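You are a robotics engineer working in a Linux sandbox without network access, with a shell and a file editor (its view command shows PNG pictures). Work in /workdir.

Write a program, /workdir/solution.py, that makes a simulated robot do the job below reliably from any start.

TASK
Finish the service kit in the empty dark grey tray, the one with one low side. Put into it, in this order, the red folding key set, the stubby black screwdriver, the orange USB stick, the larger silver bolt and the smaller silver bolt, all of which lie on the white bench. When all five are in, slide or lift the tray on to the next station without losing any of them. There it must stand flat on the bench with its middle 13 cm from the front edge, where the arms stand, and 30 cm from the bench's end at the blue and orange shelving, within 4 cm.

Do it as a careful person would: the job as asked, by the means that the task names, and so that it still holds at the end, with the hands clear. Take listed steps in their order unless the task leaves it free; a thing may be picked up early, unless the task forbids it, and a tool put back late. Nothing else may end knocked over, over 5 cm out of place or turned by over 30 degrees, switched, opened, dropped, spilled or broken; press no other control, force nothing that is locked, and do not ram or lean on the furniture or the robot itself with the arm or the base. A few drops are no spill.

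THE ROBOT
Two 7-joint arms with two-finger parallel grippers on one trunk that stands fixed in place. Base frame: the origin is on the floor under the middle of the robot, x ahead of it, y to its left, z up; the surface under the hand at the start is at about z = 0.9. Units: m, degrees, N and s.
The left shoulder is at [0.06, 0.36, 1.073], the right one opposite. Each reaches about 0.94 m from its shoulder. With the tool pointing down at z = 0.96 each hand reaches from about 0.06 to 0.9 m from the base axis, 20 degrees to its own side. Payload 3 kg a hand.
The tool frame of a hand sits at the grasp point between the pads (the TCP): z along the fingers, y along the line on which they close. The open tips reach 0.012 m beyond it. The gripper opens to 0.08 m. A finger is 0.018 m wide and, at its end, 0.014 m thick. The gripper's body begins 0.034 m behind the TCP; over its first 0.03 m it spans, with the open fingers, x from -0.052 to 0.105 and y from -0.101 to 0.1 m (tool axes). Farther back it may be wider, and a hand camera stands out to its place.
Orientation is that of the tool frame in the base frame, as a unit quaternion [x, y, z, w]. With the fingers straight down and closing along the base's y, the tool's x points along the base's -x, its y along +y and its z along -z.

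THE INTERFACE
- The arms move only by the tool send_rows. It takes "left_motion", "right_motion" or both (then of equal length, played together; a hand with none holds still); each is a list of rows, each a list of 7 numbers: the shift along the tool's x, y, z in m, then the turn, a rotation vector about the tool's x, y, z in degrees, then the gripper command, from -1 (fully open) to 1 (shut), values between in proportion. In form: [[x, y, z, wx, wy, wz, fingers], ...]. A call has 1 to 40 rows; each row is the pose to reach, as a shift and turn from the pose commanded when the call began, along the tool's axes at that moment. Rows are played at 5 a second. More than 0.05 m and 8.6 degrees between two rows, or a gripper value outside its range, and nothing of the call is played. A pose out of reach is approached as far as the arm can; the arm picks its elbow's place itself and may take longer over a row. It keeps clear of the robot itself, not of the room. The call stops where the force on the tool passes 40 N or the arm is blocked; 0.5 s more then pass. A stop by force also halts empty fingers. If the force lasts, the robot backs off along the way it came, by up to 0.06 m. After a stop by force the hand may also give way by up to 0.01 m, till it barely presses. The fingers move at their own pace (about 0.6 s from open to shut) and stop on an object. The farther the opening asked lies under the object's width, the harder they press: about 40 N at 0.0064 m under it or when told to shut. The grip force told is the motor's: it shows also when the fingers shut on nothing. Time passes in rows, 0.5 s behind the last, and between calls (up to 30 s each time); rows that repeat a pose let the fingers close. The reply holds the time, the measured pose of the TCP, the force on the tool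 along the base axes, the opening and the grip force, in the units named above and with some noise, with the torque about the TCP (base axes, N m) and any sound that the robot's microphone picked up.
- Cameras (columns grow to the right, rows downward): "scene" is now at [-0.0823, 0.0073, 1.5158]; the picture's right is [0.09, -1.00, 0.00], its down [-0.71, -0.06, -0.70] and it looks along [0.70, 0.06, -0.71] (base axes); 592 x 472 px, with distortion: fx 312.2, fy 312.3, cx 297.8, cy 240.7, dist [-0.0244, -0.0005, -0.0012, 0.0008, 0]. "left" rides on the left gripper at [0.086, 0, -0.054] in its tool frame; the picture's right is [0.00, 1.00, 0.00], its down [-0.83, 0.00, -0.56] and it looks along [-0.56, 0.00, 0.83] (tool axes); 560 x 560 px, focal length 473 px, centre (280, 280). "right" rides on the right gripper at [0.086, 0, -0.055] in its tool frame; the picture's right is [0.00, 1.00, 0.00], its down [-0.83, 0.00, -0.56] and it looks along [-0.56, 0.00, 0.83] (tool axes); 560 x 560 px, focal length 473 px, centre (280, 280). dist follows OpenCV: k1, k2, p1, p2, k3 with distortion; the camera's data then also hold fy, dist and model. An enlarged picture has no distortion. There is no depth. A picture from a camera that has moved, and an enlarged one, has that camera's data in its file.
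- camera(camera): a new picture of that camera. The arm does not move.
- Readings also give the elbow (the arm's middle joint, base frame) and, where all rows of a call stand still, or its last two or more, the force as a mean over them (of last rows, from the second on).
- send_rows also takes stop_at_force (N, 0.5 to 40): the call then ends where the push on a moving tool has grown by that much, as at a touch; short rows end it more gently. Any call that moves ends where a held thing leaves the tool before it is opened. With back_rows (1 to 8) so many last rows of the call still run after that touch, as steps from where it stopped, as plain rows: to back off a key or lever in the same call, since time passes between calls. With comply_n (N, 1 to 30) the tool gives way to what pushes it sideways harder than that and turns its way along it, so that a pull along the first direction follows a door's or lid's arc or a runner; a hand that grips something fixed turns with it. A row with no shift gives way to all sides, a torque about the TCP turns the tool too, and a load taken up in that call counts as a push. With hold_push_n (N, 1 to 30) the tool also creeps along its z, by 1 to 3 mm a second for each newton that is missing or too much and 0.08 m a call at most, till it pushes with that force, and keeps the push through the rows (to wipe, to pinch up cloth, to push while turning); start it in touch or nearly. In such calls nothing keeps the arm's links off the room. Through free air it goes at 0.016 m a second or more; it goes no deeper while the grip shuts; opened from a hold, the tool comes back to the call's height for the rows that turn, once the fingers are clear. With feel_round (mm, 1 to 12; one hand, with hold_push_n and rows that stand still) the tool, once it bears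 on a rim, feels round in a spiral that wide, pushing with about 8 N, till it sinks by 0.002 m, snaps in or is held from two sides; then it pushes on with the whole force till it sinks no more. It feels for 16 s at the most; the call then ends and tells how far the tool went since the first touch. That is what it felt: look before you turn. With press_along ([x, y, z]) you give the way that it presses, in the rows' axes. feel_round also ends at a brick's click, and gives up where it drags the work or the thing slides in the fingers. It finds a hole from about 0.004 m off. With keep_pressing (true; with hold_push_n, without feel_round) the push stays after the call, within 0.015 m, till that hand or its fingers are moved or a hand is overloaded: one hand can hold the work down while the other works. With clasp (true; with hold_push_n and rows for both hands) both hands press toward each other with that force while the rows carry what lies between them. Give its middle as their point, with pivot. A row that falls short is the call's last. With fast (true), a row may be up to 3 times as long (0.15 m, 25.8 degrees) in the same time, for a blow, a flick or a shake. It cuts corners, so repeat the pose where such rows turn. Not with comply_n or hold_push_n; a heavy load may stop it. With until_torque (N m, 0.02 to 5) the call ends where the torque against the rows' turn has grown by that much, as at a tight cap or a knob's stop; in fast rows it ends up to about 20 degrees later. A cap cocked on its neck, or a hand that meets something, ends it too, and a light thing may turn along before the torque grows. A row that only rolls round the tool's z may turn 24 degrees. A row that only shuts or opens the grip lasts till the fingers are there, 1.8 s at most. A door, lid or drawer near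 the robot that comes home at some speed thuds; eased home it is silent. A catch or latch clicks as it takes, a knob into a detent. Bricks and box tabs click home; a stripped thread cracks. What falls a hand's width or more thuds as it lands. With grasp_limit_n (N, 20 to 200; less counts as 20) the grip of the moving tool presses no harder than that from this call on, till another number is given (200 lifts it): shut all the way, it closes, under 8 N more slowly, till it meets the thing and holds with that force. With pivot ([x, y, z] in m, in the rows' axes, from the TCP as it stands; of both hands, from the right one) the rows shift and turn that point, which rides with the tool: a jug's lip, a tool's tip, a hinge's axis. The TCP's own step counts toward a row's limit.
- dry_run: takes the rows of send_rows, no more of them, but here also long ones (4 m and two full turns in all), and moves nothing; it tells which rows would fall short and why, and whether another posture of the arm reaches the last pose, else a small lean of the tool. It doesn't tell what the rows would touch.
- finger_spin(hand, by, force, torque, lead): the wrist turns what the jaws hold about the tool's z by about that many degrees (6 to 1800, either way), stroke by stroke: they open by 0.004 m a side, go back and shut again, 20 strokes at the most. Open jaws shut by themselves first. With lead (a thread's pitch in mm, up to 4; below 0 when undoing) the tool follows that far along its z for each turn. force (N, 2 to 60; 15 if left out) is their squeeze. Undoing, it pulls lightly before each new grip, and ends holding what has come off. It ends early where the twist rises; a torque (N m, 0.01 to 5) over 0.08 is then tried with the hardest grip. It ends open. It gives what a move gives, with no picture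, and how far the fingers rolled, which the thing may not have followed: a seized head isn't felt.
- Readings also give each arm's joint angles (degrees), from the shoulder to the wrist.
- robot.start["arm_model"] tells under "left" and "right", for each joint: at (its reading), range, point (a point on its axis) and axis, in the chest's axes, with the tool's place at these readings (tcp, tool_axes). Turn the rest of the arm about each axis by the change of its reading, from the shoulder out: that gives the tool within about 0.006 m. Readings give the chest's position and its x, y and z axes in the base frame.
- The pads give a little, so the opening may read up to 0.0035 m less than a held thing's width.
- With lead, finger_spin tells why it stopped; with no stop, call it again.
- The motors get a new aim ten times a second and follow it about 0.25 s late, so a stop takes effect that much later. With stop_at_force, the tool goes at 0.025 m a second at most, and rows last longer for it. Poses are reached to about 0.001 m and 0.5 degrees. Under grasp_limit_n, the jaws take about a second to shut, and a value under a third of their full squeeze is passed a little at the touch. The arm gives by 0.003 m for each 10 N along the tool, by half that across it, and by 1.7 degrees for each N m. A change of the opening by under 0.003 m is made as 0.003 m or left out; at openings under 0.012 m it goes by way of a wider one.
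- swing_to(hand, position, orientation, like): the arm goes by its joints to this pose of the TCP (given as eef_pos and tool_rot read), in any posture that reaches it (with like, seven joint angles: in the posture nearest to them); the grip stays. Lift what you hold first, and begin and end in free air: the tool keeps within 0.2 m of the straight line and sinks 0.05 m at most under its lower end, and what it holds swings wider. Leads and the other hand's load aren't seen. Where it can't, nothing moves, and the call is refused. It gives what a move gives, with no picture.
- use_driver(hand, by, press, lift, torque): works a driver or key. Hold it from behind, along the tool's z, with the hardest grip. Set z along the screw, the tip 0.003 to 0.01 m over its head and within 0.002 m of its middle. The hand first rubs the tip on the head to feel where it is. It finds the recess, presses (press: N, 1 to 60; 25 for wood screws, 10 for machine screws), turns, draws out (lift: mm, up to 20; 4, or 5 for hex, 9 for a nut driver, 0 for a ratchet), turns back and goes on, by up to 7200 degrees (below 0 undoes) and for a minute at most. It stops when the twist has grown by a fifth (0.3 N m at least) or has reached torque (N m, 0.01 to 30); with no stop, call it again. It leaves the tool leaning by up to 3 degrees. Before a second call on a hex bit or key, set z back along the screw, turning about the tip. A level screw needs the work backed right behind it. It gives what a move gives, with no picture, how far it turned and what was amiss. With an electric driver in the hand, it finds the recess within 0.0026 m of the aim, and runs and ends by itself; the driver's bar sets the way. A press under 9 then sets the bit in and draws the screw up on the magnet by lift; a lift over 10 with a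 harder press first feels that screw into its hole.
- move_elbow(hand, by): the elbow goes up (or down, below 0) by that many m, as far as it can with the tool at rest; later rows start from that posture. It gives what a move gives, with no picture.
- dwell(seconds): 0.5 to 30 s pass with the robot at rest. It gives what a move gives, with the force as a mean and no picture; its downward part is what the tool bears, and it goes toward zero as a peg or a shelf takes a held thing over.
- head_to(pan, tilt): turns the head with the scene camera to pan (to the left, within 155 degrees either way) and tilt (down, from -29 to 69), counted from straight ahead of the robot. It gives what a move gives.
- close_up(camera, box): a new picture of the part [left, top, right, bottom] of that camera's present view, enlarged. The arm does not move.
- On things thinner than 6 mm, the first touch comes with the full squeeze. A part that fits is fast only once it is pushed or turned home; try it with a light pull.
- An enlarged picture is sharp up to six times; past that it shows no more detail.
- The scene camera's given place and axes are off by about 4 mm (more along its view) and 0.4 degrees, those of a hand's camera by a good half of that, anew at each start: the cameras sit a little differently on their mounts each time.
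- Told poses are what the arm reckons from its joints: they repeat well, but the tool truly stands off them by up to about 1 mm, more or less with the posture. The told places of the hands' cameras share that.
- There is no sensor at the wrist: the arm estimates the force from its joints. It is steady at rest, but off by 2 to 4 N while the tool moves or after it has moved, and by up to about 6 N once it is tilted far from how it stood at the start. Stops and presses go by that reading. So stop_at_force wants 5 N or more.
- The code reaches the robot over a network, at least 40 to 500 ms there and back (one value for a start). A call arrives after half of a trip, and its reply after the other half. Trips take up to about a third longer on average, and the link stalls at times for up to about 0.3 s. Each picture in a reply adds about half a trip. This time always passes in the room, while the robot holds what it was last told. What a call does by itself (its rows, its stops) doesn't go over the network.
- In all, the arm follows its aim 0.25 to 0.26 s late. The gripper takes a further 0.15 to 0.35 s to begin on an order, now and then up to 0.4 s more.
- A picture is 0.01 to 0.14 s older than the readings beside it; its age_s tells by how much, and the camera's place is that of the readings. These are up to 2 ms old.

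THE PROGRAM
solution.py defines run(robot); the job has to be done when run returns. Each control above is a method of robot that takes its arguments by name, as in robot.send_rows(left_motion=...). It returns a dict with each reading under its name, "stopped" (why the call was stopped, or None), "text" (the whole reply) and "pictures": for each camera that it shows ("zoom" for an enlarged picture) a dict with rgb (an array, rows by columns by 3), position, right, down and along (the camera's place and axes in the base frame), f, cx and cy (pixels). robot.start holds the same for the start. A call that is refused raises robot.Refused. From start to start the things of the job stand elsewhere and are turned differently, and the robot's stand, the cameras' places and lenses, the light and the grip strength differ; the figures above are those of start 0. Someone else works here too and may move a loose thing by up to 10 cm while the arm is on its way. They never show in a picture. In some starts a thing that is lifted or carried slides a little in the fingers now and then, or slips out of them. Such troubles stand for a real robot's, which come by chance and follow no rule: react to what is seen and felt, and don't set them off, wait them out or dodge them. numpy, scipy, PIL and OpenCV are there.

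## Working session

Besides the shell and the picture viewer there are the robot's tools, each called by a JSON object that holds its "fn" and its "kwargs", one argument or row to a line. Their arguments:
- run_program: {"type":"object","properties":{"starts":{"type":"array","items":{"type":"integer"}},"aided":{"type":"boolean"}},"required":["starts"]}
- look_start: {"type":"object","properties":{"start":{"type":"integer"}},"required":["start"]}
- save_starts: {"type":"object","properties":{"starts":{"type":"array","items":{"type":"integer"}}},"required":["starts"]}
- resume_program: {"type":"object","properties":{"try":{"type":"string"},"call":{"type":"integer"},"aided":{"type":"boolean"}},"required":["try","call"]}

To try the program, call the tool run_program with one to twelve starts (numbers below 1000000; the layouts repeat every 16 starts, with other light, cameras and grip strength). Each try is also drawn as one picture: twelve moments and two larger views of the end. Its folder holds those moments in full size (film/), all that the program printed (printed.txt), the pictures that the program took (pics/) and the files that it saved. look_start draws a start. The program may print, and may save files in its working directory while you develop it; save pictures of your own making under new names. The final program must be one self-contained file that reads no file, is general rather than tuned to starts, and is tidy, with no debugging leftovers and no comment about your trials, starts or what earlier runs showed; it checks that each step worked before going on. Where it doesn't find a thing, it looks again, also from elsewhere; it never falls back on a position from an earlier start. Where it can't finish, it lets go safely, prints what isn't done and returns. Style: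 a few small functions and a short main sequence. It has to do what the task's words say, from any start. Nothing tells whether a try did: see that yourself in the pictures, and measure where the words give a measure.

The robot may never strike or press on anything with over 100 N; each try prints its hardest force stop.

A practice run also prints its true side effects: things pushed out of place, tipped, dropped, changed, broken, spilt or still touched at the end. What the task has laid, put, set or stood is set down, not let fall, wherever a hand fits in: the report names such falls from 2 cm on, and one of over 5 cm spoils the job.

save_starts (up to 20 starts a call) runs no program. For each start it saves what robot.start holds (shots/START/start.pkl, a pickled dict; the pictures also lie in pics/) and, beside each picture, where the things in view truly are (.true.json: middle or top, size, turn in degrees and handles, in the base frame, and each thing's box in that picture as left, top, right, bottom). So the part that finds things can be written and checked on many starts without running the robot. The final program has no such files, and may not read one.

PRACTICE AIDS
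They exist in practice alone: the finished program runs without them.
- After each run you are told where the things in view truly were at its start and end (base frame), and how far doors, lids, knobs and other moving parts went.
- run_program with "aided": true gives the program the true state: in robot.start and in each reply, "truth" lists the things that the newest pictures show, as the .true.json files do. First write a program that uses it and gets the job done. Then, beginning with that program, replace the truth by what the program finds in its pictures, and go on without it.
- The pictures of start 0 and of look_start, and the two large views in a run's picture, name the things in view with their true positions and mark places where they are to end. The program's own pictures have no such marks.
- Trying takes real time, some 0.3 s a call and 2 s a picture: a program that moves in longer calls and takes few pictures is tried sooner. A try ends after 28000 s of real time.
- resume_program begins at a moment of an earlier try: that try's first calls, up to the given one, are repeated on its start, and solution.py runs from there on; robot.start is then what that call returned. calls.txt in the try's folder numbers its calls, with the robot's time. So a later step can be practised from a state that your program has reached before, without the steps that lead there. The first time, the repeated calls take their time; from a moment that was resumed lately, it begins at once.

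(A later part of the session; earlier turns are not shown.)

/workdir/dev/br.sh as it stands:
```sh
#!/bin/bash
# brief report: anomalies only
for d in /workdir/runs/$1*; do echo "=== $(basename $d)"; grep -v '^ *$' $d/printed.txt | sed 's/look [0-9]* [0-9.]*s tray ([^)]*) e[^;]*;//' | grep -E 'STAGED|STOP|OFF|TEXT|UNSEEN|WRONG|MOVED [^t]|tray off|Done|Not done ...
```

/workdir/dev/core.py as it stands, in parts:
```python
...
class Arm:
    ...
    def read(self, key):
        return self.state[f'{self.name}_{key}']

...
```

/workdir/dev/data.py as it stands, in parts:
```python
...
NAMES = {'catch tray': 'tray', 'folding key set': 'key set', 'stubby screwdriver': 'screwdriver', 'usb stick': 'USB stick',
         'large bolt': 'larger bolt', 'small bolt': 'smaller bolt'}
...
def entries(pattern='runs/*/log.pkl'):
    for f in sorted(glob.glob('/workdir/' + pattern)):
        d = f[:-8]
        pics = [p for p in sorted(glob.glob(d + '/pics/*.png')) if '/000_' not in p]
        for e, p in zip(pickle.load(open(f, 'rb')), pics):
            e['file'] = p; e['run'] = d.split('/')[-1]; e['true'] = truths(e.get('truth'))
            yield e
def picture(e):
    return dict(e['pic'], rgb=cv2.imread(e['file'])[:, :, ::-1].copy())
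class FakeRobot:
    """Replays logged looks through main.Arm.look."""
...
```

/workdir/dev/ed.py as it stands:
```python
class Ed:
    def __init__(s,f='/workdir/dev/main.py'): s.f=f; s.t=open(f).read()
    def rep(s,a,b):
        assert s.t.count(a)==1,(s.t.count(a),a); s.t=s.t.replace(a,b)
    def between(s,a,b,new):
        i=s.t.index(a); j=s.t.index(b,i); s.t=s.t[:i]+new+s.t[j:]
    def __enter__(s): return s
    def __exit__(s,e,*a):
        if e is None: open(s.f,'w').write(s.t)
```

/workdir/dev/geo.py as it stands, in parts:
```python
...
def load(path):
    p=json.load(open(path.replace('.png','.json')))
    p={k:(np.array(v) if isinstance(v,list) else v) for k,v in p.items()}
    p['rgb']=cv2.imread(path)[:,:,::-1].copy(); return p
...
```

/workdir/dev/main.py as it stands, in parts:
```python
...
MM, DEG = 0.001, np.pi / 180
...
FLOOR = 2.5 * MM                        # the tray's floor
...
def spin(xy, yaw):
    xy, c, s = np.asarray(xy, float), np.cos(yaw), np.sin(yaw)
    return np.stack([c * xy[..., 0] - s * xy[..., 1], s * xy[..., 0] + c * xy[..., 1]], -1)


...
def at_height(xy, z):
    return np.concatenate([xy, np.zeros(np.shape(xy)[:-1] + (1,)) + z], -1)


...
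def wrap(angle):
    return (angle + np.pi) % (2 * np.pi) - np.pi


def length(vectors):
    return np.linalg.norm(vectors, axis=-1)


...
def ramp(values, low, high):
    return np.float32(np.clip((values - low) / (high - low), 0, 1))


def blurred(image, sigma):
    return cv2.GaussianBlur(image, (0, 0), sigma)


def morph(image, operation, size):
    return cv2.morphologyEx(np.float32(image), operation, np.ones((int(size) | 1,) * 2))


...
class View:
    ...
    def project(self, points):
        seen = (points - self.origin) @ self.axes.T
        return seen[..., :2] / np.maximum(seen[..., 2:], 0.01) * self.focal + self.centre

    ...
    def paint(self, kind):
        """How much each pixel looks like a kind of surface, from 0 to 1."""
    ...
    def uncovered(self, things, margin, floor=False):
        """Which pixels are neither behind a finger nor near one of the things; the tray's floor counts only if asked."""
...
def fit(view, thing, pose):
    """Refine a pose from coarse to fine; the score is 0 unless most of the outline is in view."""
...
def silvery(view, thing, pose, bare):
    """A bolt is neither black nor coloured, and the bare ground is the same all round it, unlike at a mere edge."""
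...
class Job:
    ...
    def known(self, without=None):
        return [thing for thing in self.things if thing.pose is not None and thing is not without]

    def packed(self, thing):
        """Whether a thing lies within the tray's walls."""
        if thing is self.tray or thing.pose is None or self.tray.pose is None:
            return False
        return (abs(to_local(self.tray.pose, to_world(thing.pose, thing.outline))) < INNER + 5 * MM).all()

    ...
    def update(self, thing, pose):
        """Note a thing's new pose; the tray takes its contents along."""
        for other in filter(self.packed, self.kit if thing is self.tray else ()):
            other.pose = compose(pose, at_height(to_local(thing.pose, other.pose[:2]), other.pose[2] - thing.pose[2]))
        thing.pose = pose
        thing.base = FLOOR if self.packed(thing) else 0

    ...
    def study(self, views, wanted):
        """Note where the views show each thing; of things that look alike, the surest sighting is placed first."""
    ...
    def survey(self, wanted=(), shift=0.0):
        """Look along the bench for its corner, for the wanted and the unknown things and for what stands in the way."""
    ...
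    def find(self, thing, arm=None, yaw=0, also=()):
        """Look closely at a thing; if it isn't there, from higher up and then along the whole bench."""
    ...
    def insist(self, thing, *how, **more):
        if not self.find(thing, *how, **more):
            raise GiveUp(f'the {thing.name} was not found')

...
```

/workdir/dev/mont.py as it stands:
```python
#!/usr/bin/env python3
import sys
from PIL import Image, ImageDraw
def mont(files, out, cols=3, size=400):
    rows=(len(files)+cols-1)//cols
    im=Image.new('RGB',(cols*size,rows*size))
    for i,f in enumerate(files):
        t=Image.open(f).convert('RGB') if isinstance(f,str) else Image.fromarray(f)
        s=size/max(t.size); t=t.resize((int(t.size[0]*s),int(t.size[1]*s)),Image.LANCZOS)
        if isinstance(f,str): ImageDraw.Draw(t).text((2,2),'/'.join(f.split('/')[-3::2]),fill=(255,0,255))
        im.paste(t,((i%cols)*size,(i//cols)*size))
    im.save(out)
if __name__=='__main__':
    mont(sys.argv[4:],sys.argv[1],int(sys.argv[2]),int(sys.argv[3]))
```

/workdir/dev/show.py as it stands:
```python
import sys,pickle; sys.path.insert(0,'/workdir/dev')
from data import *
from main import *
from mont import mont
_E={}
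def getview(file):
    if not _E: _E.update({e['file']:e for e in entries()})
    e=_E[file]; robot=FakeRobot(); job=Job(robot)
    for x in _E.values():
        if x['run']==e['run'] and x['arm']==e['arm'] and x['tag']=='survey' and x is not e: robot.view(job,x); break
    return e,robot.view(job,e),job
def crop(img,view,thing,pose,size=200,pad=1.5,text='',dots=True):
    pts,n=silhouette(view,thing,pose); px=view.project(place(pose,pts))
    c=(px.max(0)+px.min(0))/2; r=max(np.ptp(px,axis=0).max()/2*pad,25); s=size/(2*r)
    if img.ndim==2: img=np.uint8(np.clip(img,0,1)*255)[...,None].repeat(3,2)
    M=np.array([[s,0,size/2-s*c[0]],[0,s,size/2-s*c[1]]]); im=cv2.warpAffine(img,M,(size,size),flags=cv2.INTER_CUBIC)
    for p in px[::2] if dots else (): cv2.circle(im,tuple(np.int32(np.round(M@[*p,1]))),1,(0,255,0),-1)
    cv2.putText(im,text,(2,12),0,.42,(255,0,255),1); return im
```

View /tmp/m.png

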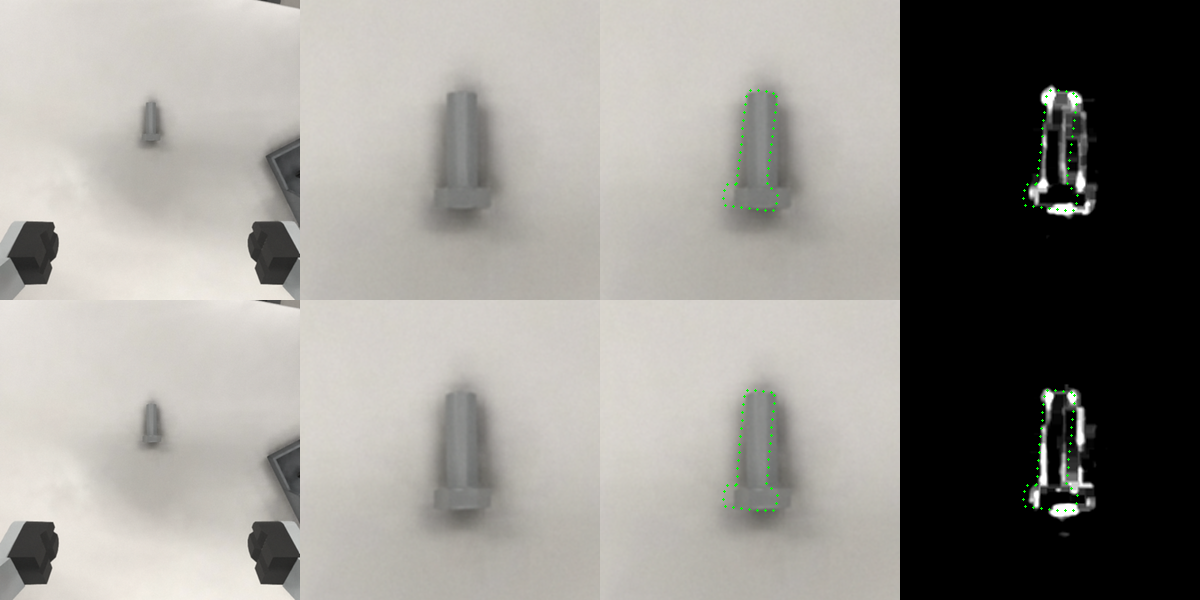

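```bash
cd /workdir/dev; cat > track.py <<'E'
"""Scores of tracking at the true pose, and at a pose where the thing is not."""
import sys,pickle
from show import *
from multiprocessing import Pool
cv2.setNumThreads(1)
def one(es):
    robot=FakeRobot(); job=Job(robot); rows=[]; T={}; rng=np.random.default_rng(0)
    for e in es:
        if e['width']<.079: continue
        view=robot.view(job,e); T.update(e['true'])
        if e['tag']=='survey': continue
        for t in job.things:
            if t.name in T: t.pose=T[t.name][0]; t.base=0
        for t in job.kit: t.base=FLOOR*job.packed(t)
        for t in job.things:
            if t.name not in e['true'] or length(view.project(at_height(t.pose[:2],0))-280)>(110 if job.packed(t) else 40): continue
            bare=view.uncovered(job.known(t),2*MM)
            s,p=fit(view,t,t.pose+rng.normal(size=3)*(.002,.002,.05)); w=silvery(view,t,p,bare) if t.paint=='metal' and s else 1
            r=dict(file=e['file'],name=t.name,s=s,w=w,h=view.origin[2],packed=job.packed(t),err=length(p[:2]-t.pose[:2])/MM,im=crop(picture(e)['rgb'],view,t,p,120,2,dots=False))
            if not r['packed'] and t is not job.tray: r['absent']=fit(view,t,t.pose+(*spin((2*t.size+.01,0),rng.uniform(0,7)),1))[0]
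            rows.append(r)
    return rows
if __name__=='__main__':
    by={}
    for pat in sys.argv[1:]:
        for e in entries('runs/'+pat+'*/log.pkl'): by.setdefault(e['run'],[]).append(e)
    with Pool(2) as p: R=sum(p.map(one,list(by.values()),chunksize=1),[])
    pickle.dump(R,open('/tmp/track.pkl','wb'))
    for n in NAMES.values():
        for pk in (False,True):
            for lo,hi in((0,.33),(.33,1)):
                v=[r for r in R if r['name']==n and r['packed']==pk and lo<r['h']<hi]
                if v: print('%-13s'%n,'in ' if pk else 'out','near' if not lo else 'far ',len(v),np.round(np.percentile([r['s']*(1 if pk else r['w']) for r in v],[0,5,25,50,100]),2),'err',np.round(np.percentile([r['err'] for r in v],[50,95,100]),1),'absent',np.round(np.percentile([r.get('absent',0) for r in v],[50,90,100]),2))
E
time python3 track.py 009 010 011 012 013
```

```text
tray          out near 3 [1.65 1.65 1.65 1.65 1.69] err [1.  1.7 1.7] absent [0. 0. 0.]
key set       out near 5 [0.75 0.83 1.14 1.27 1.72] err [2.2 5.9 6.4] absent [0.06 0.06 0.07]
key set       in  near 218 [0.87 1.29 1.48 1.58 1.71] err [1.  2.8 8.2] absent [0. 0. 0.]
key set       in  far  2 [1.4  1.41 1.44 1.47 1.54] err [1.5 1.9 2. ] absent [0. 0. 0.]
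screwdriver   out near 4 [1.23 1.23 1.23 1.31 1.43] err [1.6 1.8 1.8] absent [0.   0.29 0.42]
screwdriver   in  near 138 [0.73 1.13 1.36 1.41 1.56] err [ 0.9  2.2 10.7] absent [0. 0. 0.]
screwdriver   in  far  3 [1.19 1.2  1.24 1.29 1.35] err [1.4 2.4 2.5] absent [0. 0. 0.]
USB stick     out near 1 [1.07 1.07 1.07 1.07 1.07] err [6.7 6.7 6.7] absent [-0. -0. -0.]
USB stick     in  near 153 [0.72 1.15 1.51 1.56 1.63] err [1.  3.2 8.9] absent [0. 0. 0.]
USB stick     in  far  4 [0.89 0.91 1.01 1.29 1.57] err [3.6 5.8 5.9] absent [0. 0. 0.]
larger bolt   out near 1 [1.1 1.1 1.1 1.1 1.1] err [1.1 1.1 1.1] absent [0. 0. 0.]
larger bolt   in  near 89 [0.79 0.89 1.03 1.12 1.37] err [1.3 5.1 8.5] absent [0. 0. 0.]
larger bolt   in  far  1 [1.22 1.22 1.22 1.22 1.22] err [2. 2. 2.] absent [0. 0. 0.]
smaller bolt  in  near 48 [0.26 0.49 0.95 1.18 1.46] err [1.3 4.4 7.9] absent [0. 0. 0.]
smaller bolt  in  far  2 [0.42 0.43 0.47 0.52 0.61] err [3.5 4.  4.1] absent [0. 0. 0.]
real	1m27.721s
user	2m48.918s
sys	0m4.740s
```

```bash
cd /workdir/dev; sed -i 's/(110 if job.packed(t) else 40)/(110 if job.packed(t) else 75)/' track.py; time python3 track.py 009 010 011 012 013 | grep out; python3 - <<'E'
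import pickle,cv2
from mont import mont
R=[r for r in pickle.load(open('/tmp/track.pkl','rb')) if 'bolt' in r['name'] and not r['packed']]
R.sort(key=lambda r:r['s']*r['w']); ims=[]
for r in R[:40]:
    im=r['im'].copy(); cv2.putText(im,'%.2f w%.2f h%.2f'%(r['s'],r['w'],r['h']),(1,10),0,.36,(255,0,255),1); cv2.putText(im,r['file'].split('/')[-3][-3:]+' '+r['file'].split('/')[-1][:3]+' '+r['name'][:1]+' e%.0f'%r['err'],(1,116),0,.36,(255,0,255),1); ims.append(im)
mont(ims,'/tmp/m.png',10,130)
E
```

```text
tray          out near 324 [0.87 1.55 1.68 1.74 1.88] err [0.8 1.8 2.5] absent [0. 0. 0.]
tray          out far  1 [1.59 1.59 1.59 1.59 1.59] err [1.4 1.4 1.4] absent [0. 0. 0.]
key set       out near 62 [0.75 1.25 1.64 1.68 1.78] err [0.6 2.6 6.7] absent [0.   0.09 0.2 ]
screwdriver   out near 57 [0.88 1.22 1.42 1.54 1.68] err [0.8 1.7 4.2] absent [0.   0.   0.83]
USB stick     out near 52 [0.82 1.05 1.44 1.48 1.59] err [1.  3.6 9.9] absent [0.04 0.11 0.18]
larger bolt   out near 45 [0.58 0.63 0.85 1.06 1.37] err [1.  2.4 2.7] absent [0.   0.01 0.49]
larger bolt   out far  1 [1.18 1.18 1.18 1.18 1.18] err [0.6 0.6 0.6] absent [0.02 0.02 0.02]
smaller bolt  out near 40 [0.   0.   0.79 1.03 1.44] err [0.7 1.3 1.5] absent [0.   0.04 0.13]
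smaller bolt  out far  4 [0.   0.1  0.49 0.96 1.36] err [0.8 1.3 1.4] absent [0.   0.01 0.01]
real	1m52.537s
user	3m36.257s
sys	0m4.670s
```

View /tmp/m.png

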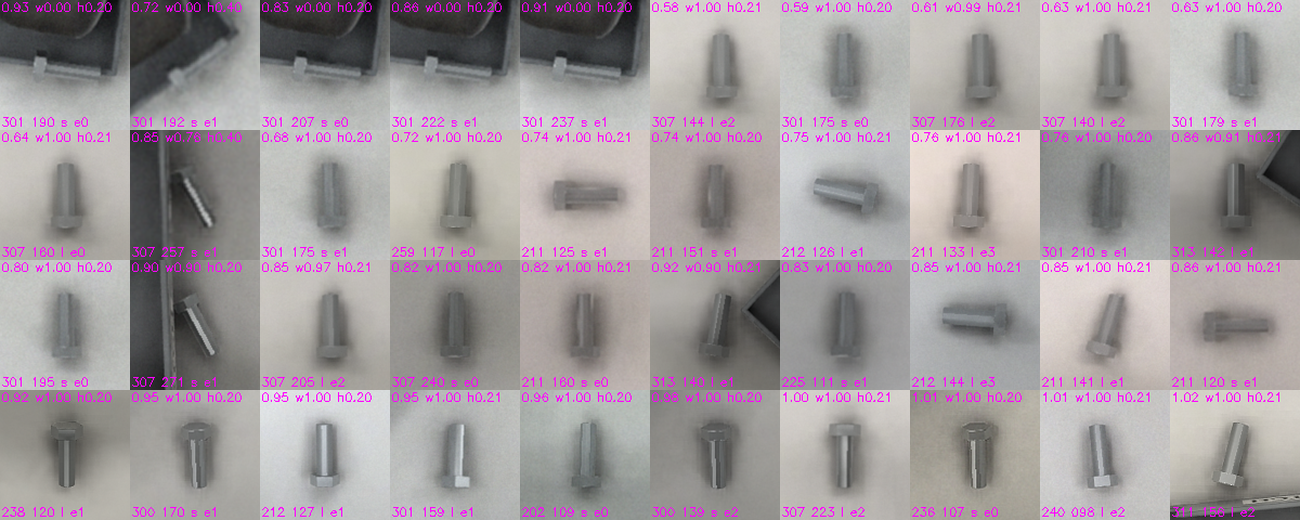

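```bash
cd /workdir/dev; cat > t.py <<'E'
import sys,pickle,types
from show import *
import main
from multiprocessing import Pool
cv2.setNumThreads(1)
def metal(self,c,close,lo,hi,dk):
    blur = max(1, c * MM * self.scale)
    detail = blurred(abs(blurred(self.dark, 0.6 * blur) - blurred(self.dark, 1.8 * blur)), blur)
    grain = np.percentile(detail, 40) * np.exp(0.6 * np.maximum(blurred(self.dark, 3 * blur), 0))
    return morph(ramp(detail - 1.5 * grain, lo, hi), cv2.MORPH_CLOSE, max(4*blur, close*MM*self.scale))
VAR=[(.45,0,.006,.02,0),(.45,4,.006,.02,0),(.45,7,.006,.02,0),(.65,0,.006,.02,0),(.65,7,.006,.02,0),(.85,0,.006,.02,0),(.45,7,.003,.012,0),(.45,4,.003,.012,0),(.65,5,.008,.02,0)]
def one(es):
    robot=FakeRobot(); job=Job(robot); rows=[]; T={}; rng=np.random.default_rng(0)
    for e in es:
        if e['width']<.079: continue
        view=robot.view(job,e); T.update(e['true'])
        if e['tag']=='survey' or view.origin[2]>.33: continue
        for t in job.things:
            if t.name in T: t.pose=T[t.name][0]; t.base=0
        for t in job.kit: t.base=FLOOR*job.packed(t)
        for t in job.kit[3:]:
            if t.name not in e['true'] or length(view.project(at_height(t.pose[:2],0))-280)>(110 if job.packed(t) else 75): continue
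            if e['true'][t.name][1]>.006 or e['run'] in('012_start300','012_start304') and job.packed(t) and t is job.kit[4]: continue
            if job.packed(t) and rng.random()<.5: continue
            start=t.pose+rng.normal(size=3)*(.002,.002,.05); r=[]
            key=[k for k in (view.paint('metal') is None or view.memory) if k[1]=='metal'][0]
            for v in VAR:
                view.memory[key]=metal(view,*v)
                (s,p),(s2,p2)=fit(view,t,start),fit(view,t,start+(0,0,np.pi))
                r.append((s,s2,length(p[:2]-t.pose[:2])/MM,abs(wrap(p[2]-t.pose[2]))/DEG,job.packed(t)))
            rows.append(r)
    return rows
if __name__=='__main__':
    by={}
    for pat in sys.argv[1:]:
        for e in entries('runs/'+pat+'*/log.pkl'): by.setdefault(e['run'],[]).append(e)
    with Pool(2) as p: R=np.array(sum(p.map(one,list(by.values()),chunksize=1),[]),float)
    for pk in (0,1):
        for i,v in enumerate(VAR):
            r=R[R[:,0,4]==pk,i]; print(pk,len(r),v,np.round(np.percentile(r[:,:2].max(1),[0,5,25,50]),2),'flips',(r[:,1]>r[:,0]).sum(),'err',np.round(np.percentile(r[:,2],[50,95,100]),1),np.round(np.percentile(r[:,3],[50,95,100]),1))
E
time python3 t.py 009 010 011 012 013
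```

```text
0 81 (0.45, 0, 0.006, 0.02, 0) [0.43 0.63 0.86 1.06] flips 2 err [0.8 2.1 2.8] [ 1.3  7.3 11.6]
0 81 (0.45, 4, 0.006, 0.02, 0) [0.64 0.8  0.96 1.08] flips 0 err [0.7 2.2 2.7] [1.1 6.  7.5]
0 81 (0.45, 7, 0.006, 0.02, 0) [0.77 0.8  1.   1.09] flips 2 err [0.7 2.  2.6] [1.  5.4 7.2]
0 81 (0.65, 0, 0.006, 0.02, 0) [0.6  0.65 0.8  0.92] flips 7 err [0.8 2.5 2.8] [1.  7.  7.9]
0 81 (0.65, 7, 0.006, 0.02, 0) [0.65 0.69 0.82 0.93] flips 4 err [0.8 2.6 3.1] [0.9 5.5 6.8]
0 81 (0.85, 0, 0.006, 0.02, 0) [0.57 0.59 0.69 0.79] flips 13 err [1.1 2.7 5.6] [ 1.1  7.4 18.7]
0 81 (0.45, 7, 0.003, 0.012, 0) [0.66 0.71 0.85 0.94] flips 1 err [0.9 2.8 3.3] [1.  4.7 8.3]
0 81 (0.45, 4, 0.003, 0.012, 0) [0.68 0.73 0.85 0.96] flips 3 err [0.8 2.8 3.4] [0.8 6.  7.4]
0 81 (0.65, 5, 0.008, 0.02, 0) [0.69 0.75 0.88 0.96] flips 3 err [0.8 2.5 2.7] [0.9 5.5 6.6]
1 68 (0.45, 0, 0.006, 0.02, 0) [0.85 0.9  1.05 1.16] flips 1 err [1.2 2.9 6.4] [ 1.8 10.5 12.2]
1 68 (0.45, 4, 0.006, 0.02, 0) [0.8  0.85 1.01 1.12] flips 1 err [1.1 2.7 6.4] [ 1.6  9.5 12.3]
1 68 (0.45, 7, 0.006, 0.02, 0) [0.72 0.75 0.91 1.01] flips 1 err [1.2 5.6 6.6] [ 1.9  9.6 12.2]
1 68 (0.65, 0, 0.006, 0.02, 0) [0.7  0.84 0.95 1.04] flips 1 err [1.2 3.1 6.6] [ 1.9  9.9 13.2]
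1 68 (0.65, 7, 0.006, 0.02, 0) [0.66 0.68 0.84 0.91] flips 2 err [1.2 4.8 6.9] [ 1.9  8.6 12.5]
1 68 (0.85, 0, 0.006, 0.02, 0) [0.69 0.71 0.78 0.84] flips 5 err [1.6 3.1 6.2] [ 2.2 10.7 17.3]
1 68 (0.45, 7, 0.003, 0.012, 0) [0.54 0.59 0.72 0.78] flips 5 err [1.5 5.6 6.9] [ 1.9  8.  12.7]
1 68 (0.45, 4, 0.003, 0.012, 0) [0.63 0.75 0.85 0.9 ] flips 3 err [1.3 5.  6.9] [ 2.5  9.8 12.2]
1 68 (0.65, 5, 0.008, 0.02, 0) [0.74 0.8  0.92 1.01] flips 1 err [1.2 3.5 6.9] [ 1.7 10.  12.8]
real	1m26.795s
user	2m44.822s
sys	0m4.845s
```

```bash
cd /workdir/dev; python3 - <<'E'
from ed import Ed
with Ed() as e:
    e.rep("cv2.MORPH_CLOSE, 4 * blur)","cv2.MORPH_CLOSE, 4.4 * MM * self.scale)")
    e.between("    def find(self","    def insist(",'''    def find(self, thing, arm=None, yaw=0, also=()):
        """Look closely at a thing; if it doesn't show there, from higher up and then along the whole bench."""
        for attempt in range(4):
            if thing.pose is not None:
                self.study([self.view(thing.pose, 0.19 + 1.2 * thing.size, arm, yaw)], [thing, *also])
                if thing.seen:
                    return True
                expected = thing.pose
                self.study([self.view(expected, 0.36)], [thing])
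                if thing.seen and length(thing.pose[:2] - expected[:2]) < 8 * MM:
                    return True
            if attempt < 3 and not thing.seen:
                self.survey([thing], 0.05 * attempt)
        return False

''')
E
cp main.py main_v014.py; cd ..; cat dev/main.py dev/overlay.py > solution.py; python3 -c "import solution"
```

```text
(no output)
```

{"fn": "run_program", "kwargs": {
  "starts": [307,419,421,422,426,431],
  "aided": true
}}

```text
start 307: the program ran to its end; ended at 306 s after 136 calls; force stops 0; side effects: none; picture: runs/014_start307/film.png
truly, at the start (base frame, m): folding key set middle [0.57, -0.347, 0.908], turned -9.0 degrees; catch tray middle [0.507, -0.016, 0.916], turned -141.0 degrees; stubby screwdriver middle [0.539, -0.286, 0.916], turned 178.0 degrees; usb stick middle [0.726, 0.115, 0.904], turned -70.0 degrees; large bolt middle [0.479, -0.204, 0.907], turned -169.0 degrees; bench front strip top [0.505, -0.22, 0.9], turned -90.0 degrees; fibreboard offcut middle [0.703, 0.213, 0.903], turned -125.0 degrees; hex key middle [0.77, 0.38, 0.902], turned -110.0 degrees; fibreboard offcut middle [0.823, 0.161, 0.903], turned -70.0 degrees; thick folding key middle [0.579, -0.342, 0.912], turned to -0.0 degrees (shut 0.0, open 180.0); middle folding key middle [0.578, -0.349, 0.912], turned to -0.0 degrees (shut 0.0, open 180.0); yellow cube middle [0.75, 0.022, 0.915], turned -102.0 degrees; thin folding key middle [0.577, -0.355, 0.912], turned to -0.0 degrees (shut 0.0, open 180.0); marker pen middle [0.7, 0.49, 0.909], turned -78.0 degrees; blue cube middle [0.808, 0.022, 0.915], turned -87.0 degrees; red cube middle [0.75, -0.025, 0.915], turned -89.0 degrees
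truly, at the end (base frame, m): folding key set middle [0.544, 0.358, 0.91], turned 128.0 degrees; catch tray middle [0.502, 0.33, 0.916], turned -142.0 degrees; stubby screwdriver middle [0.468, 0.302, 0.919], turned -50.0 degrees; usb stick middle [0.506, 0.327, 0.907], turned -52.0 degrees; large bolt middle [0.525, 0.306, 0.909], turned -50.0 degrees; small bolt middle [0.484, 0.361, 0.907], turned 126.0 degrees; bench front strip top [0.505, -0.22, 0.9], turned -90.0 degrees; thick folding key middle [0.534, 0.361, 0.915], turned to -0.0 degrees (shut 0.0, open 180.0); middle folding key middle [0.54, 0.366, 0.915], turned to -0.0 degrees (shut 0.0, open 180.0); thin folding key middle [0.545, 0.369, 0.915], turned to -0.0 degrees (shut 0.0, open 180.0); fibreboard offcut middle [0.703, 0.213, 0.903], turned -125.0 degrees; hex key middle [0.77, 0.38, 0.902], turned -110.0 degrees; marker pen middle [0.7, 0.49, 0.909], turned -78.0 degrees; fibreboard offcut middle [0.823, 0.161, 0.903], turned -70.0 degrees; yellow cube middle [0.75, 0.022, 0.915], turned -102.0 degrees; red cube middle [0.75, -0.025, 0.915], turned -89.0 degrees
truly, parts that move: thick folding key turns from 0 (shut) to 180 (open) degrees: -0 at the start, -0 to -0 on the way, -0 at the end; middle folding key turns from 0 (shut) to 180 (open) degrees: -0 at the start, -0 to -0 on the way, -0 at the end; thin folding key turns from 0 (shut) to 180 (open) degrees: -0 at the start, -0 to -0 on the way, -0 at the end; top pedestal drawer slides from 0 (shut) to 455 (open) mm: 0 at the start, 0 to 0 on the way, 0 at the end

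start 419: the program ran to its end; ended at 222 s after 108 calls; force stops 0; side effects: none; picture: runs/014_start419/film.png
truly, at the start (base frame, m): folding key set middle [0.57, -0.347, 0.908], turned -9.0 degrees; catch tray middle [0.507, -0.016, 0.916], turned -141.0 degrees; stubby screwdriver middle [0.539, -0.286, 0.916], turned 178.0 degrees; usb stick middle [0.726, 0.115, 0.904], turned -70.0 degrees; large bolt middle [0.479, -0.204, 0.907], turned -169.0 degrees; small bolt middle [0.462, 0.383, 0.905], turned 117.0 degrees; bench front strip top [0.505, -0.22, 0.9], turned -90.0 degrees; thick folding key middle [0.579, -0.342, 0.912], turned to -0.0 degrees (shut 0.0, open 180.0); middle folding key middle [0.578, -0.349, 0.912], turned to -0.0 degrees (shut 0.0, open 180.0); thin folding key middle [0.577, -0.355, 0.912], turned to -0.0 degrees (shut 0.0, open 180.0); fibreboard offcut middle [0.703, 0.213, 0.903], turned -125.0 degrees; hex key middle [0.77, 0.38, 0.902], turned -110.0 degrees; green cube middle [0.75, -0.072, 0.915], turned -100.0 degrees; fibreboard offcut middle [0.823, 0.161, 0.903], turned -70.0 degrees; marker pen middle [0.7, 0.49, 0.909], turned -78.0 degrees; yellow cube middle [0.75, 0.022, 0.915], turned -102.0 degrees
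truly, at the end (base frame, m): folding key set middle [0.541, 0.358, 0.91], turned 129.0 degrees; catch tray middle [0.5, 0.329, 0.916], turned -141.0 degrees; stubby screwdriver middle [0.465, 0.301, 0.919], turned -50.0 degrees; usb stick middle [0.503, 0.329, 0.907], turned -51.0 degrees; large bolt middle [0.523, 0.305, 0.909], turned -50.0 degrees; small bolt middle [0.482, 0.359, 0.907], turned 129.0 degrees; bench front strip top [0.505, -0.22, 0.9], turned -90.0 degrees; thick folding key middle [0.531, 0.361, 0.915], turned to -0.0 degrees (shut 0.0, open 180.0); middle folding key middle [0.537, 0.366, 0.915], turned to -0.0 degrees (shut 0.0, open 180.0); thin folding key middle [0.542, 0.37, 0.915], turned to -0.0 degrees (shut 0.0, open 180.0); fibreboard offcut middle [0.703, 0.213, 0.903], turned -125.0 degrees; hex key middle [0.77, 0.38, 0.902], turned -110.0 degrees; marker pen middle [0.7, 0.49, 0.909], turned -78.0 degrees; fibreboard offcut middle [0.823, 0.161, 0.903], turned -70.0 degrees; yellow cube middle [0.75, 0.022, 0.915], turned -102.0 degrees; red cube middle [0.75, -0.025, 0.915], turned -89.0 degrees
truly, parts that move: thick folding key turns from 0 (shut) to 180 (open) degrees: -0 at the start, -0 to -0 on the way, -0 at the end; middle folding key turns from 0 (shut) to 180 (open) degrees: -0 at the start, -0 to -0 on the way, -0 at the end; thin folding key turns from 0 (shut) to 180 (open) degrees: -0 at the start, -0 to -0 on the way, -0 at the end; top pedestal drawer slides from 0 (shut) to 455 (open) mm: 0 at the start, 0 to 0 on the way, 0 at the end

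start 421: the program ran to its end; ended at 232 s after 106 calls; force stops 0; side effects: none; picture: runs/014_start421/film.png
truly, at the start (base frame, m): folding key set middle [0.48, -0.34, 0.908], turned -125.0 degrees; catch tray middle [0.58, -0.077, 0.916], turned 88.0 degrees; stubby screwdriver middle [0.659, -0.335, 0.916], turned -156.0 degrees; usb stick middle [0.776, 0.065, 0.904], turned -70.0 degrees; large bolt middle [0.493, -0.181, 0.907], turned -31.0 degrees; small bolt middle [0.625, 0.065, 0.905], turned -163.0 degrees; bench front strip top [0.555, -0.27, 0.9], turned -90.0 degrees; thick folding key middle [0.48, -0.351, 0.912], turned to -0.0 degrees (shut 0.0, open 180.0); middle folding key middle [0.474, -0.346, 0.912], turned to -0.0 degrees (shut 0.0, open 180.0); thin folding key middle [0.469, -0.343, 0.912], turned to -0.0 degrees (shut 0.0, open 180.0); fibreboard offcut middle [0.753, 0.164, 0.903], turned -125.0 degrees; hex key middle [0.82, 0.33, 0.902], turned -110.0 degrees; green cube middle [0.8, -0.122, 0.915], turned -100.0 degrees; marker pen middle [0.75, 0.44, 0.909], turned -78.0 degrees; motor plug middle [0.913, -0.402, 0.96], turned -92.0 degrees; yellow cube middle [0.8, -0.028, 0.915], turned -102.0 degrees
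truly, at the end (base frame, m): folding key set middle [0.551, 0.231, 0.91], turned 179.0 degrees; catch tray middle [0.55, 0.281, 0.916], turned 88.0 degrees; stubby screwdriver middle [0.553, 0.32, 0.919], turned -166.0 degrees; usb stick middle [0.547, 0.279, 0.907], turned 178.0 degrees; large bolt middle [0.519, 0.278, 0.909], turned -2.0 degrees; small bolt middle [0.584, 0.276, 0.907], turned 179.0 degrees; bench front strip top [0.555, -0.27, 0.9], turned -90.0 degrees; thin folding key middle [0.542, 0.239, 0.915], turned to -0.0 degrees (shut 0.0, open 180.0); middle folding key middle [0.542, 0.233, 0.915], turned to -0.0 degrees (shut 0.0, open 180.0); thick folding key middle [0.542, 0.225, 0.915], turned to -0.0 degrees (shut 0.0, open 180.0); fibreboard offcut middle [0.753, 0.164, 0.903], turned -125.0 degrees; hex key middle [0.82, 0.33, 0.902], turned -110.0 degrees; marker pen middle [0.75, 0.44, 0.909], turned -78.0 degrees; fibreboard offcut middle [0.873, 0.112, 0.903], turned -70.0 degrees; yellow cube middle [0.8, -0.028, 0.915], turned -102.0 degrees; blue cube middle [0.858, -0.028, 0.915], turned -87.0 degrees
truly, parts that move: thick folding key turns from 0 (shut) to 180 (open) degrees: -0 at the start, -0 to -0 on the way, -0 at the end; middle folding key turns from 0 (shut) to 180 (open) degrees: -0 at the start, -0 to -0 on the way, -0 at the end; thin folding key turns from 0 (shut) to 180 (open) degrees: -0 at the start, -0 to -0 on the way, -0 at the end

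start 422: the program ran to its end; ended at 210 s after 107 calls; force stops 0; side effects: none; picture: runs/014_start422/film.png
truly, at the start (base frame, m): folding key set middle [0.406, -0.09, 0.908], turned -114.0 degrees; catch tray middle [0.524, 0.077, 0.916], turned 64.0 degrees; stubby screwdriver middle [0.553, -0.326, 0.916], turned -123.0 degrees; usb stick middle [0.726, 0.115, 0.904], turned -70.0 degrees; large bolt middle [0.445, -0.168, 0.907], turned -68.0 degrees; bench front strip top [0.505, -0.22, 0.9], turned -90.0 degrees; thick folding key middle [0.408, -0.1, 0.912], turned to -0.0 degrees (shut 0.0, open 180.0); middle folding key middle [0.401, -0.097, 0.912], turned to -0.0 degrees (shut 0.0, open 180.0); thin folding key middle [0.396, -0.094, 0.912], turned to -0.0 degrees (shut 0.0, open 180.0); fibreboard offcut middle [0.703, 0.213, 0.903], turned -125.0 degrees; hex key middle [0.77, 0.38, 0.902], turned -110.0 degrees; green cube middle [0.75, -0.072, 0.915], turned -100.0 degrees; red cube middle [0.75, -0.025, 0.915], turned -89.0 degrees; marker pen middle [0.7, 0.49, 0.909], turned -78.0 degrees; fibreboard offcut middle [0.823, 0.161, 0.903], turned -70.0 degrees; green cube middle [0.808, -0.072, 0.915], turned -85.0 degrees
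truly, at the end (base frame, m): folding key set middle [0.483, 0.281, 0.91], turned 153.0 degrees; catch tray middle [0.502, 0.329, 0.916], turned 63.0 degrees; stubby screwdriver middle [0.522, 0.367, 0.919], turned 152.0 degrees; usb stick middle [0.497, 0.325, 0.907], turned 153.0 degrees; large bolt middle [0.528, 0.306, 0.909], turned -28.0 degrees; small bolt middle [0.471, 0.341, 0.907], turned -27.0 degrees; bench front strip top [0.505, -0.22, 0.9], turned -90.0 degrees; thin folding key middle [0.479, 0.292, 0.915], turned to -0.0 degrees (shut 0.0, open 180.0); middle folding key middle [0.476, 0.286, 0.915], turned to -0.0 degrees (shut 0.0, open 180.0); thick folding key middle [0.473, 0.28, 0.915], turned to -0.0 degrees (shut 0.0, open 180.0); fibreboard offcut middle [0.703, 0.213, 0.903], turned -125.0 degrees; hex key middle [0.77, 0.38, 0.902], turned -110.0 degrees; marker pen middle [0.7, 0.49, 0.909], turned -78.0 degrees; fibreboard offcut middle [0.823, 0.161, 0.903], turned -70.0 degrees; yellow cube middle [0.75, 0.022, 0.915], turned -102.0 degrees; blue cube middle [0.808, 0.022, 0.915], turned -87.0 degrees
truly, parts that move: thick folding key turns from 0 (shut) to 180 (open) degrees: -0 at the start, -0 to -0 on the way, -0 at the end; middle folding key turns from 0 (shut) to 180 (open) degrees: -0 at the start, -0 to -0 on the way, -0 at the end; thin folding key turns from 0 (shut) to 180 (open) degrees: -0 at the start, -0 to -0 on the way, -0 at the end

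start 426: the program ran to its end; ended at 247 s after 109 calls; force stops 0; side effects: none; picture: runs/014_start426/film.png
truly, at the start (base frame, m): folding key set middle [0.536, -0.198, 0.908], turned -60.0 degrees; catch tray middle [0.452, 0.081, 0.916], turned 4.0 degrees; stubby screwdriver middle [0.539, -0.448, 0.916], turned 118.0 degrees; usb stick middle [0.726, 0.115, 0.904], turned -70.0 degrees; large bolt middle [0.602, -0.274, 0.907], turned 129.0 degrees; small bolt middle [0.469, 0.193, 0.905], turned 179.0 degrees; bench front strip top [0.505, -0.22, 0.9], turned -90.0 degrees; thick folding key middle [0.545, -0.203, 0.912], turned to -0.0 degrees (shut 0.0, open 180.0); middle folding key middle [0.539, -0.206, 0.912], turned to -0.0 degrees (shut 0.0, open 180.0); thin folding key middle [0.533, -0.209, 0.912], turned to -0.0 degrees (shut 0.0, open 180.0); fibreboard offcut middle [0.703, 0.213, 0.903], turned -125.0 degrees; green cube middle [0.75, -0.072, 0.915], turned -100.0 degrees; hex key middle [0.77, 0.38, 0.902], turned -110.0 degrees; red cube middle [0.75, -0.025, 0.915], turned -89.0 degrees; motor plug middle [0.863, -0.352, 0.96], turned -92.0 degrees; green cube middle [0.808, -0.072, 0.915], turned -85.0 degrees
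truly, at the end (base frame, m): folding key set middle [0.448, 0.329, 0.91], turned -88.0 degrees; catch tray middle [0.498, 0.329, 0.916], turned 3.0 degrees; stubby screwdriver middle [0.545, 0.332, 0.919], turned -86.0 degrees; usb stick middle [0.497, 0.327, 0.907], turned -87.0 degrees; large bolt middle [0.493, 0.361, 0.909], turned -87.0 degrees; small bolt middle [0.495, 0.296, 0.907], turned 92.0 degrees; bench front strip top [0.505, -0.22, 0.9], turned -90.0 degrees; thick folding key middle [0.454, 0.321, 0.915], turned to -0.0 degrees (shut 0.0, open 180.0); middle folding key middle [0.447, 0.32, 0.915], turned to -0.0 degrees (shut 0.0, open 180.0); thin folding key middle [0.441, 0.32, 0.915], turned to -0.0 degrees (shut 0.0, open 180.0); fibreboard offcut middle [0.703, 0.213, 0.903], turned -125.0 degrees; marker pen middle [0.7, 0.49, 0.909], turned -78.0 degrees; fibreboard offcut middle [0.823, 0.161, 0.903], turned -70.0 degrees; yellow cube middle [0.75, 0.022, 0.915], turned -102.0 degrees; red cube middle [0.75, -0.025, 0.915], turned -89.0 degrees; blue cube middle [0.808, 0.022, 0.915], turned -87.0 degrees
truly, parts that move: thick folding key turns from 0 (shut) to 180 (open) degrees: -0 at the start, -0 to -0 on the way, -0 at the end; middle folding key turns from 0 (shut) to 180 (open) degrees: -0 at the start, -0 to -0 on the way, -0 at the end; thin folding key turns from 0 (shut) to 180 (open) degrees: -0 at the start, -0 to -0 on the way, -0 at the end

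start 431: the program ran to its end; ended at 245 s after 109 calls; force stops 0; side effects: none; picture: runs/014_start431/film.png
truly, at the start (base frame, m): folding key set middle [0.455, -0.267, 0.908], turned 0.0 degrees; catch tray middle [0.56, 0.056, 0.916], turned 46.0 degrees; stubby screwdriver middle [0.557, -0.176, 0.916], turned -38.0 degrees; usb stick middle [0.776, 0.115, 0.904], turned -70.0 degrees; large bolt middle [0.464, -0.112, 0.907], turned -119.0 degrees; bench front strip top [0.555, -0.22, 0.9], turned -90.0 degrees; thick folding key middle [0.464, -0.261, 0.912], turned to -0.0 degrees (shut 0.0, open 180.0); middle folding key middle [0.464, -0.269, 0.912], turned to -0.0 degrees (shut 0.0, open 180.0); thin folding key middle [0.464, -0.275, 0.912], turned to -0.0 degrees (shut 0.0, open 180.0); fibreboard offcut middle [0.753, 0.213, 0.903], turned -125.0 degrees; hex key middle [0.82, 0.38, 0.902], turned -110.0 degrees; marker pen middle [0.75, 0.49, 0.909], turned -78.0 degrees; fibreboard offcut middle [0.873, 0.161, 0.903], turned -70.0 degrees; green cube middle [0.8, -0.072, 0.915], turned -100.0 degrees; red cube middle [0.8, -0.025, 0.915], turned -89.0 degrees; yellow cube middle [0.8, 0.022, 0.915], turned -102.0 degrees
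truly, at the end (base frame, m): folding key set middle [0.518, 0.291, 0.91], turned 135.0 degrees; catch tray middle [0.551, 0.33, 0.916], turned 46.0 degrees; stubby screwdriver middle [0.583, 0.364, 0.919], turned -43.0 degrees; usb stick middle [0.546, 0.326, 0.907], turned -44.0 degrees; large bolt middle [0.571, 0.305, 0.909], turned -44.0 degrees; small bolt middle [0.522, 0.352, 0.907], turned 135.0 degrees; bench front strip top [0.555, -0.22, 0.9], turned -90.0 degrees; thin folding key middle [0.517, 0.303, 0.915], turned to -0.0 degrees (shut 0.0, open 180.0); middle folding key middle [0.513, 0.298, 0.915], turned to -0.0 degrees (shut 0.0, open 180.0); thick folding key middle [0.508, 0.293, 0.915], turned to -0.0 degrees (shut 0.0, open 180.0); fibreboard offcut middle [0.753, 0.213, 0.903], turned -125.0 degrees; hex key middle [0.82, 0.38, 0.902], turned -110.0 degrees; marker pen middle [0.75, 0.49, 0.909], turned -78.0 degrees; fibreboard offcut middle [0.873, 0.161, 0.903], turned -70.0 degrees; yellow cube middle [0.8, 0.022, 0.915], turned -102.0 degrees; red cube middle [0.8, -0.025, 0.915], turned -89.0 degrees
truly, parts that move: thick folding key turns from 0 (shut) to 180 (open) degrees: -0 at the start, -0 to -0 on the way, -0 at the end; middle folding key turns from 0 (shut) to 180 (open) degrees: -0 at the start, -0 to -0 on the way, -0 at the end; thin folding key turns from 0 (shut) to 180 (open) degrees: -0 at the start, -0 to -0 on the way, -0 at the end
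```

```bash
cd /workdir; dev/br.sh 014 10 | cut -c1-200
```

```text
=== 014_start307
   57   STOP 24 set_down put slip [ 553. -214.   61.] 0.0
   65  UNSEEN key set (553 -214 129) e22/116
   71 look 30 0.4s MOVED key set (548 -237 13) e1/-0
   84   width 28.5 z 17.6 slot None 0.0s
Done: the five things are in the tray, and the tray is at the station.
tray off [2. 0.] [('key set', '(-50 4 -90)', 2, 0), ('screwdriver', '(45 -18 92)', 2, 0), ('USB stick', '(5 5 -180)', 2, 90), ('larger bolt', '(-3 33 92)', 2, 0), ('smaller bolt', '(-5 -36 -92)', 2, 0
=== 014_start419
Done: the five things are in the tray, and the tray is at the station.
tray off [ 0. -1.] [('key set', '(-50 3 -90)', 2, 0), ('screwdriver', '(45 -20 91)', 2, 0), ('USB stick', '(4 2 -180)', 2, 90), ('larger bolt', '(-3 33 91)', 2, 0), ('smaller bolt', '(-5 -35 -90)', 2,
=== 014_start421
Done: the five things are in the tray, and the tray is at the station.
tray off [0. 1.] [('key set', '(-50 -3 91)', 2, 0), ('screwdriver', '(44 -20 106)', 2, 0), ('USB stick', '(4 3 -180)', 2, 90), ('larger bolt', '(-4 31 -90)', 2, 0), ('smaller bolt', '(-4 -34 91)', 2, 
=== 014_start422
  139  key set (511 23 152) e7/-2 WRONG true (506 28 154) IN; USB stick (520 78 -116) e1/-0 IN
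Done: the five things are in the tray, and the tray is at the station.
tray off [ 2. -1.] [('key set', '(-51 -5 90)', 2, 0), ('screwdriver', '(43 -20 89)', 2, 0), ('USB stick', '(1 3 -180)', 2, 90), ('larger bolt', '(-9 -34 -91)', 2, 0), ('smaller bolt', '(-3 33 -90)', 2
=== 014_start426
Done: the five things are in the tray, and the tray is at the station.
tray off [-2. -1.] [('key set', '(-50 3 -91)', 2, 0), ('screwdriver', '(47 20 -89)', 2, 0), ('USB stick', '(-8 -2 0)', 2, 90), ('larger bolt', '(-3 32 -90)', 2, 0), ('smaller bolt', '(-5 -33 89)', 2, 
=== 014_start431
   66   STOP 26 lower set_down touch [550.  40.  22.] 0.0273
Done: the five things are in the tray, and the tray is at the station.
tray off [1. 0.] [('key set', '(-51 -3 89)', 2, 0), ('screwdriver', '(46 20 -89)', 2, 0), ('USB stick', '(-13 1 0)', 2, 90), ('larger bolt', '(-4 -32 -90)', 2, 0), ('smaller bolt', '(-4 36 89)', 2, 0)
```

```bash
cd /workdir; cp dev/main.py solution.py; cat > dev/verify.py <<'E'
"""Check the truth lines pasted by the tool is not possible from files; list what each run printed."""
import sys,glob
for d in sorted(glob.glob('/workdir/runs/'+sys.argv[1]+'*')):
    calls=open(d+'/calls.txt').read()
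    print(d.split('/')[-1],repr(open(d+'/printed.txt').read().strip()[:300]),'slips',calls.count('left the tool'))
E
head -5 runs/014_start307/calls.txt | cut -c1-200; grep -c . runs/014_start307/calls.txt; grep -i "stop" runs/014_start307/calls.txt | head -3 | cut -c1-250
```

```text
1 2.5 s send_rows
2 5.3 s send_rows
3 5.6 s camera
4 8.4 s send_rows
5 8.7 s camera
136
```

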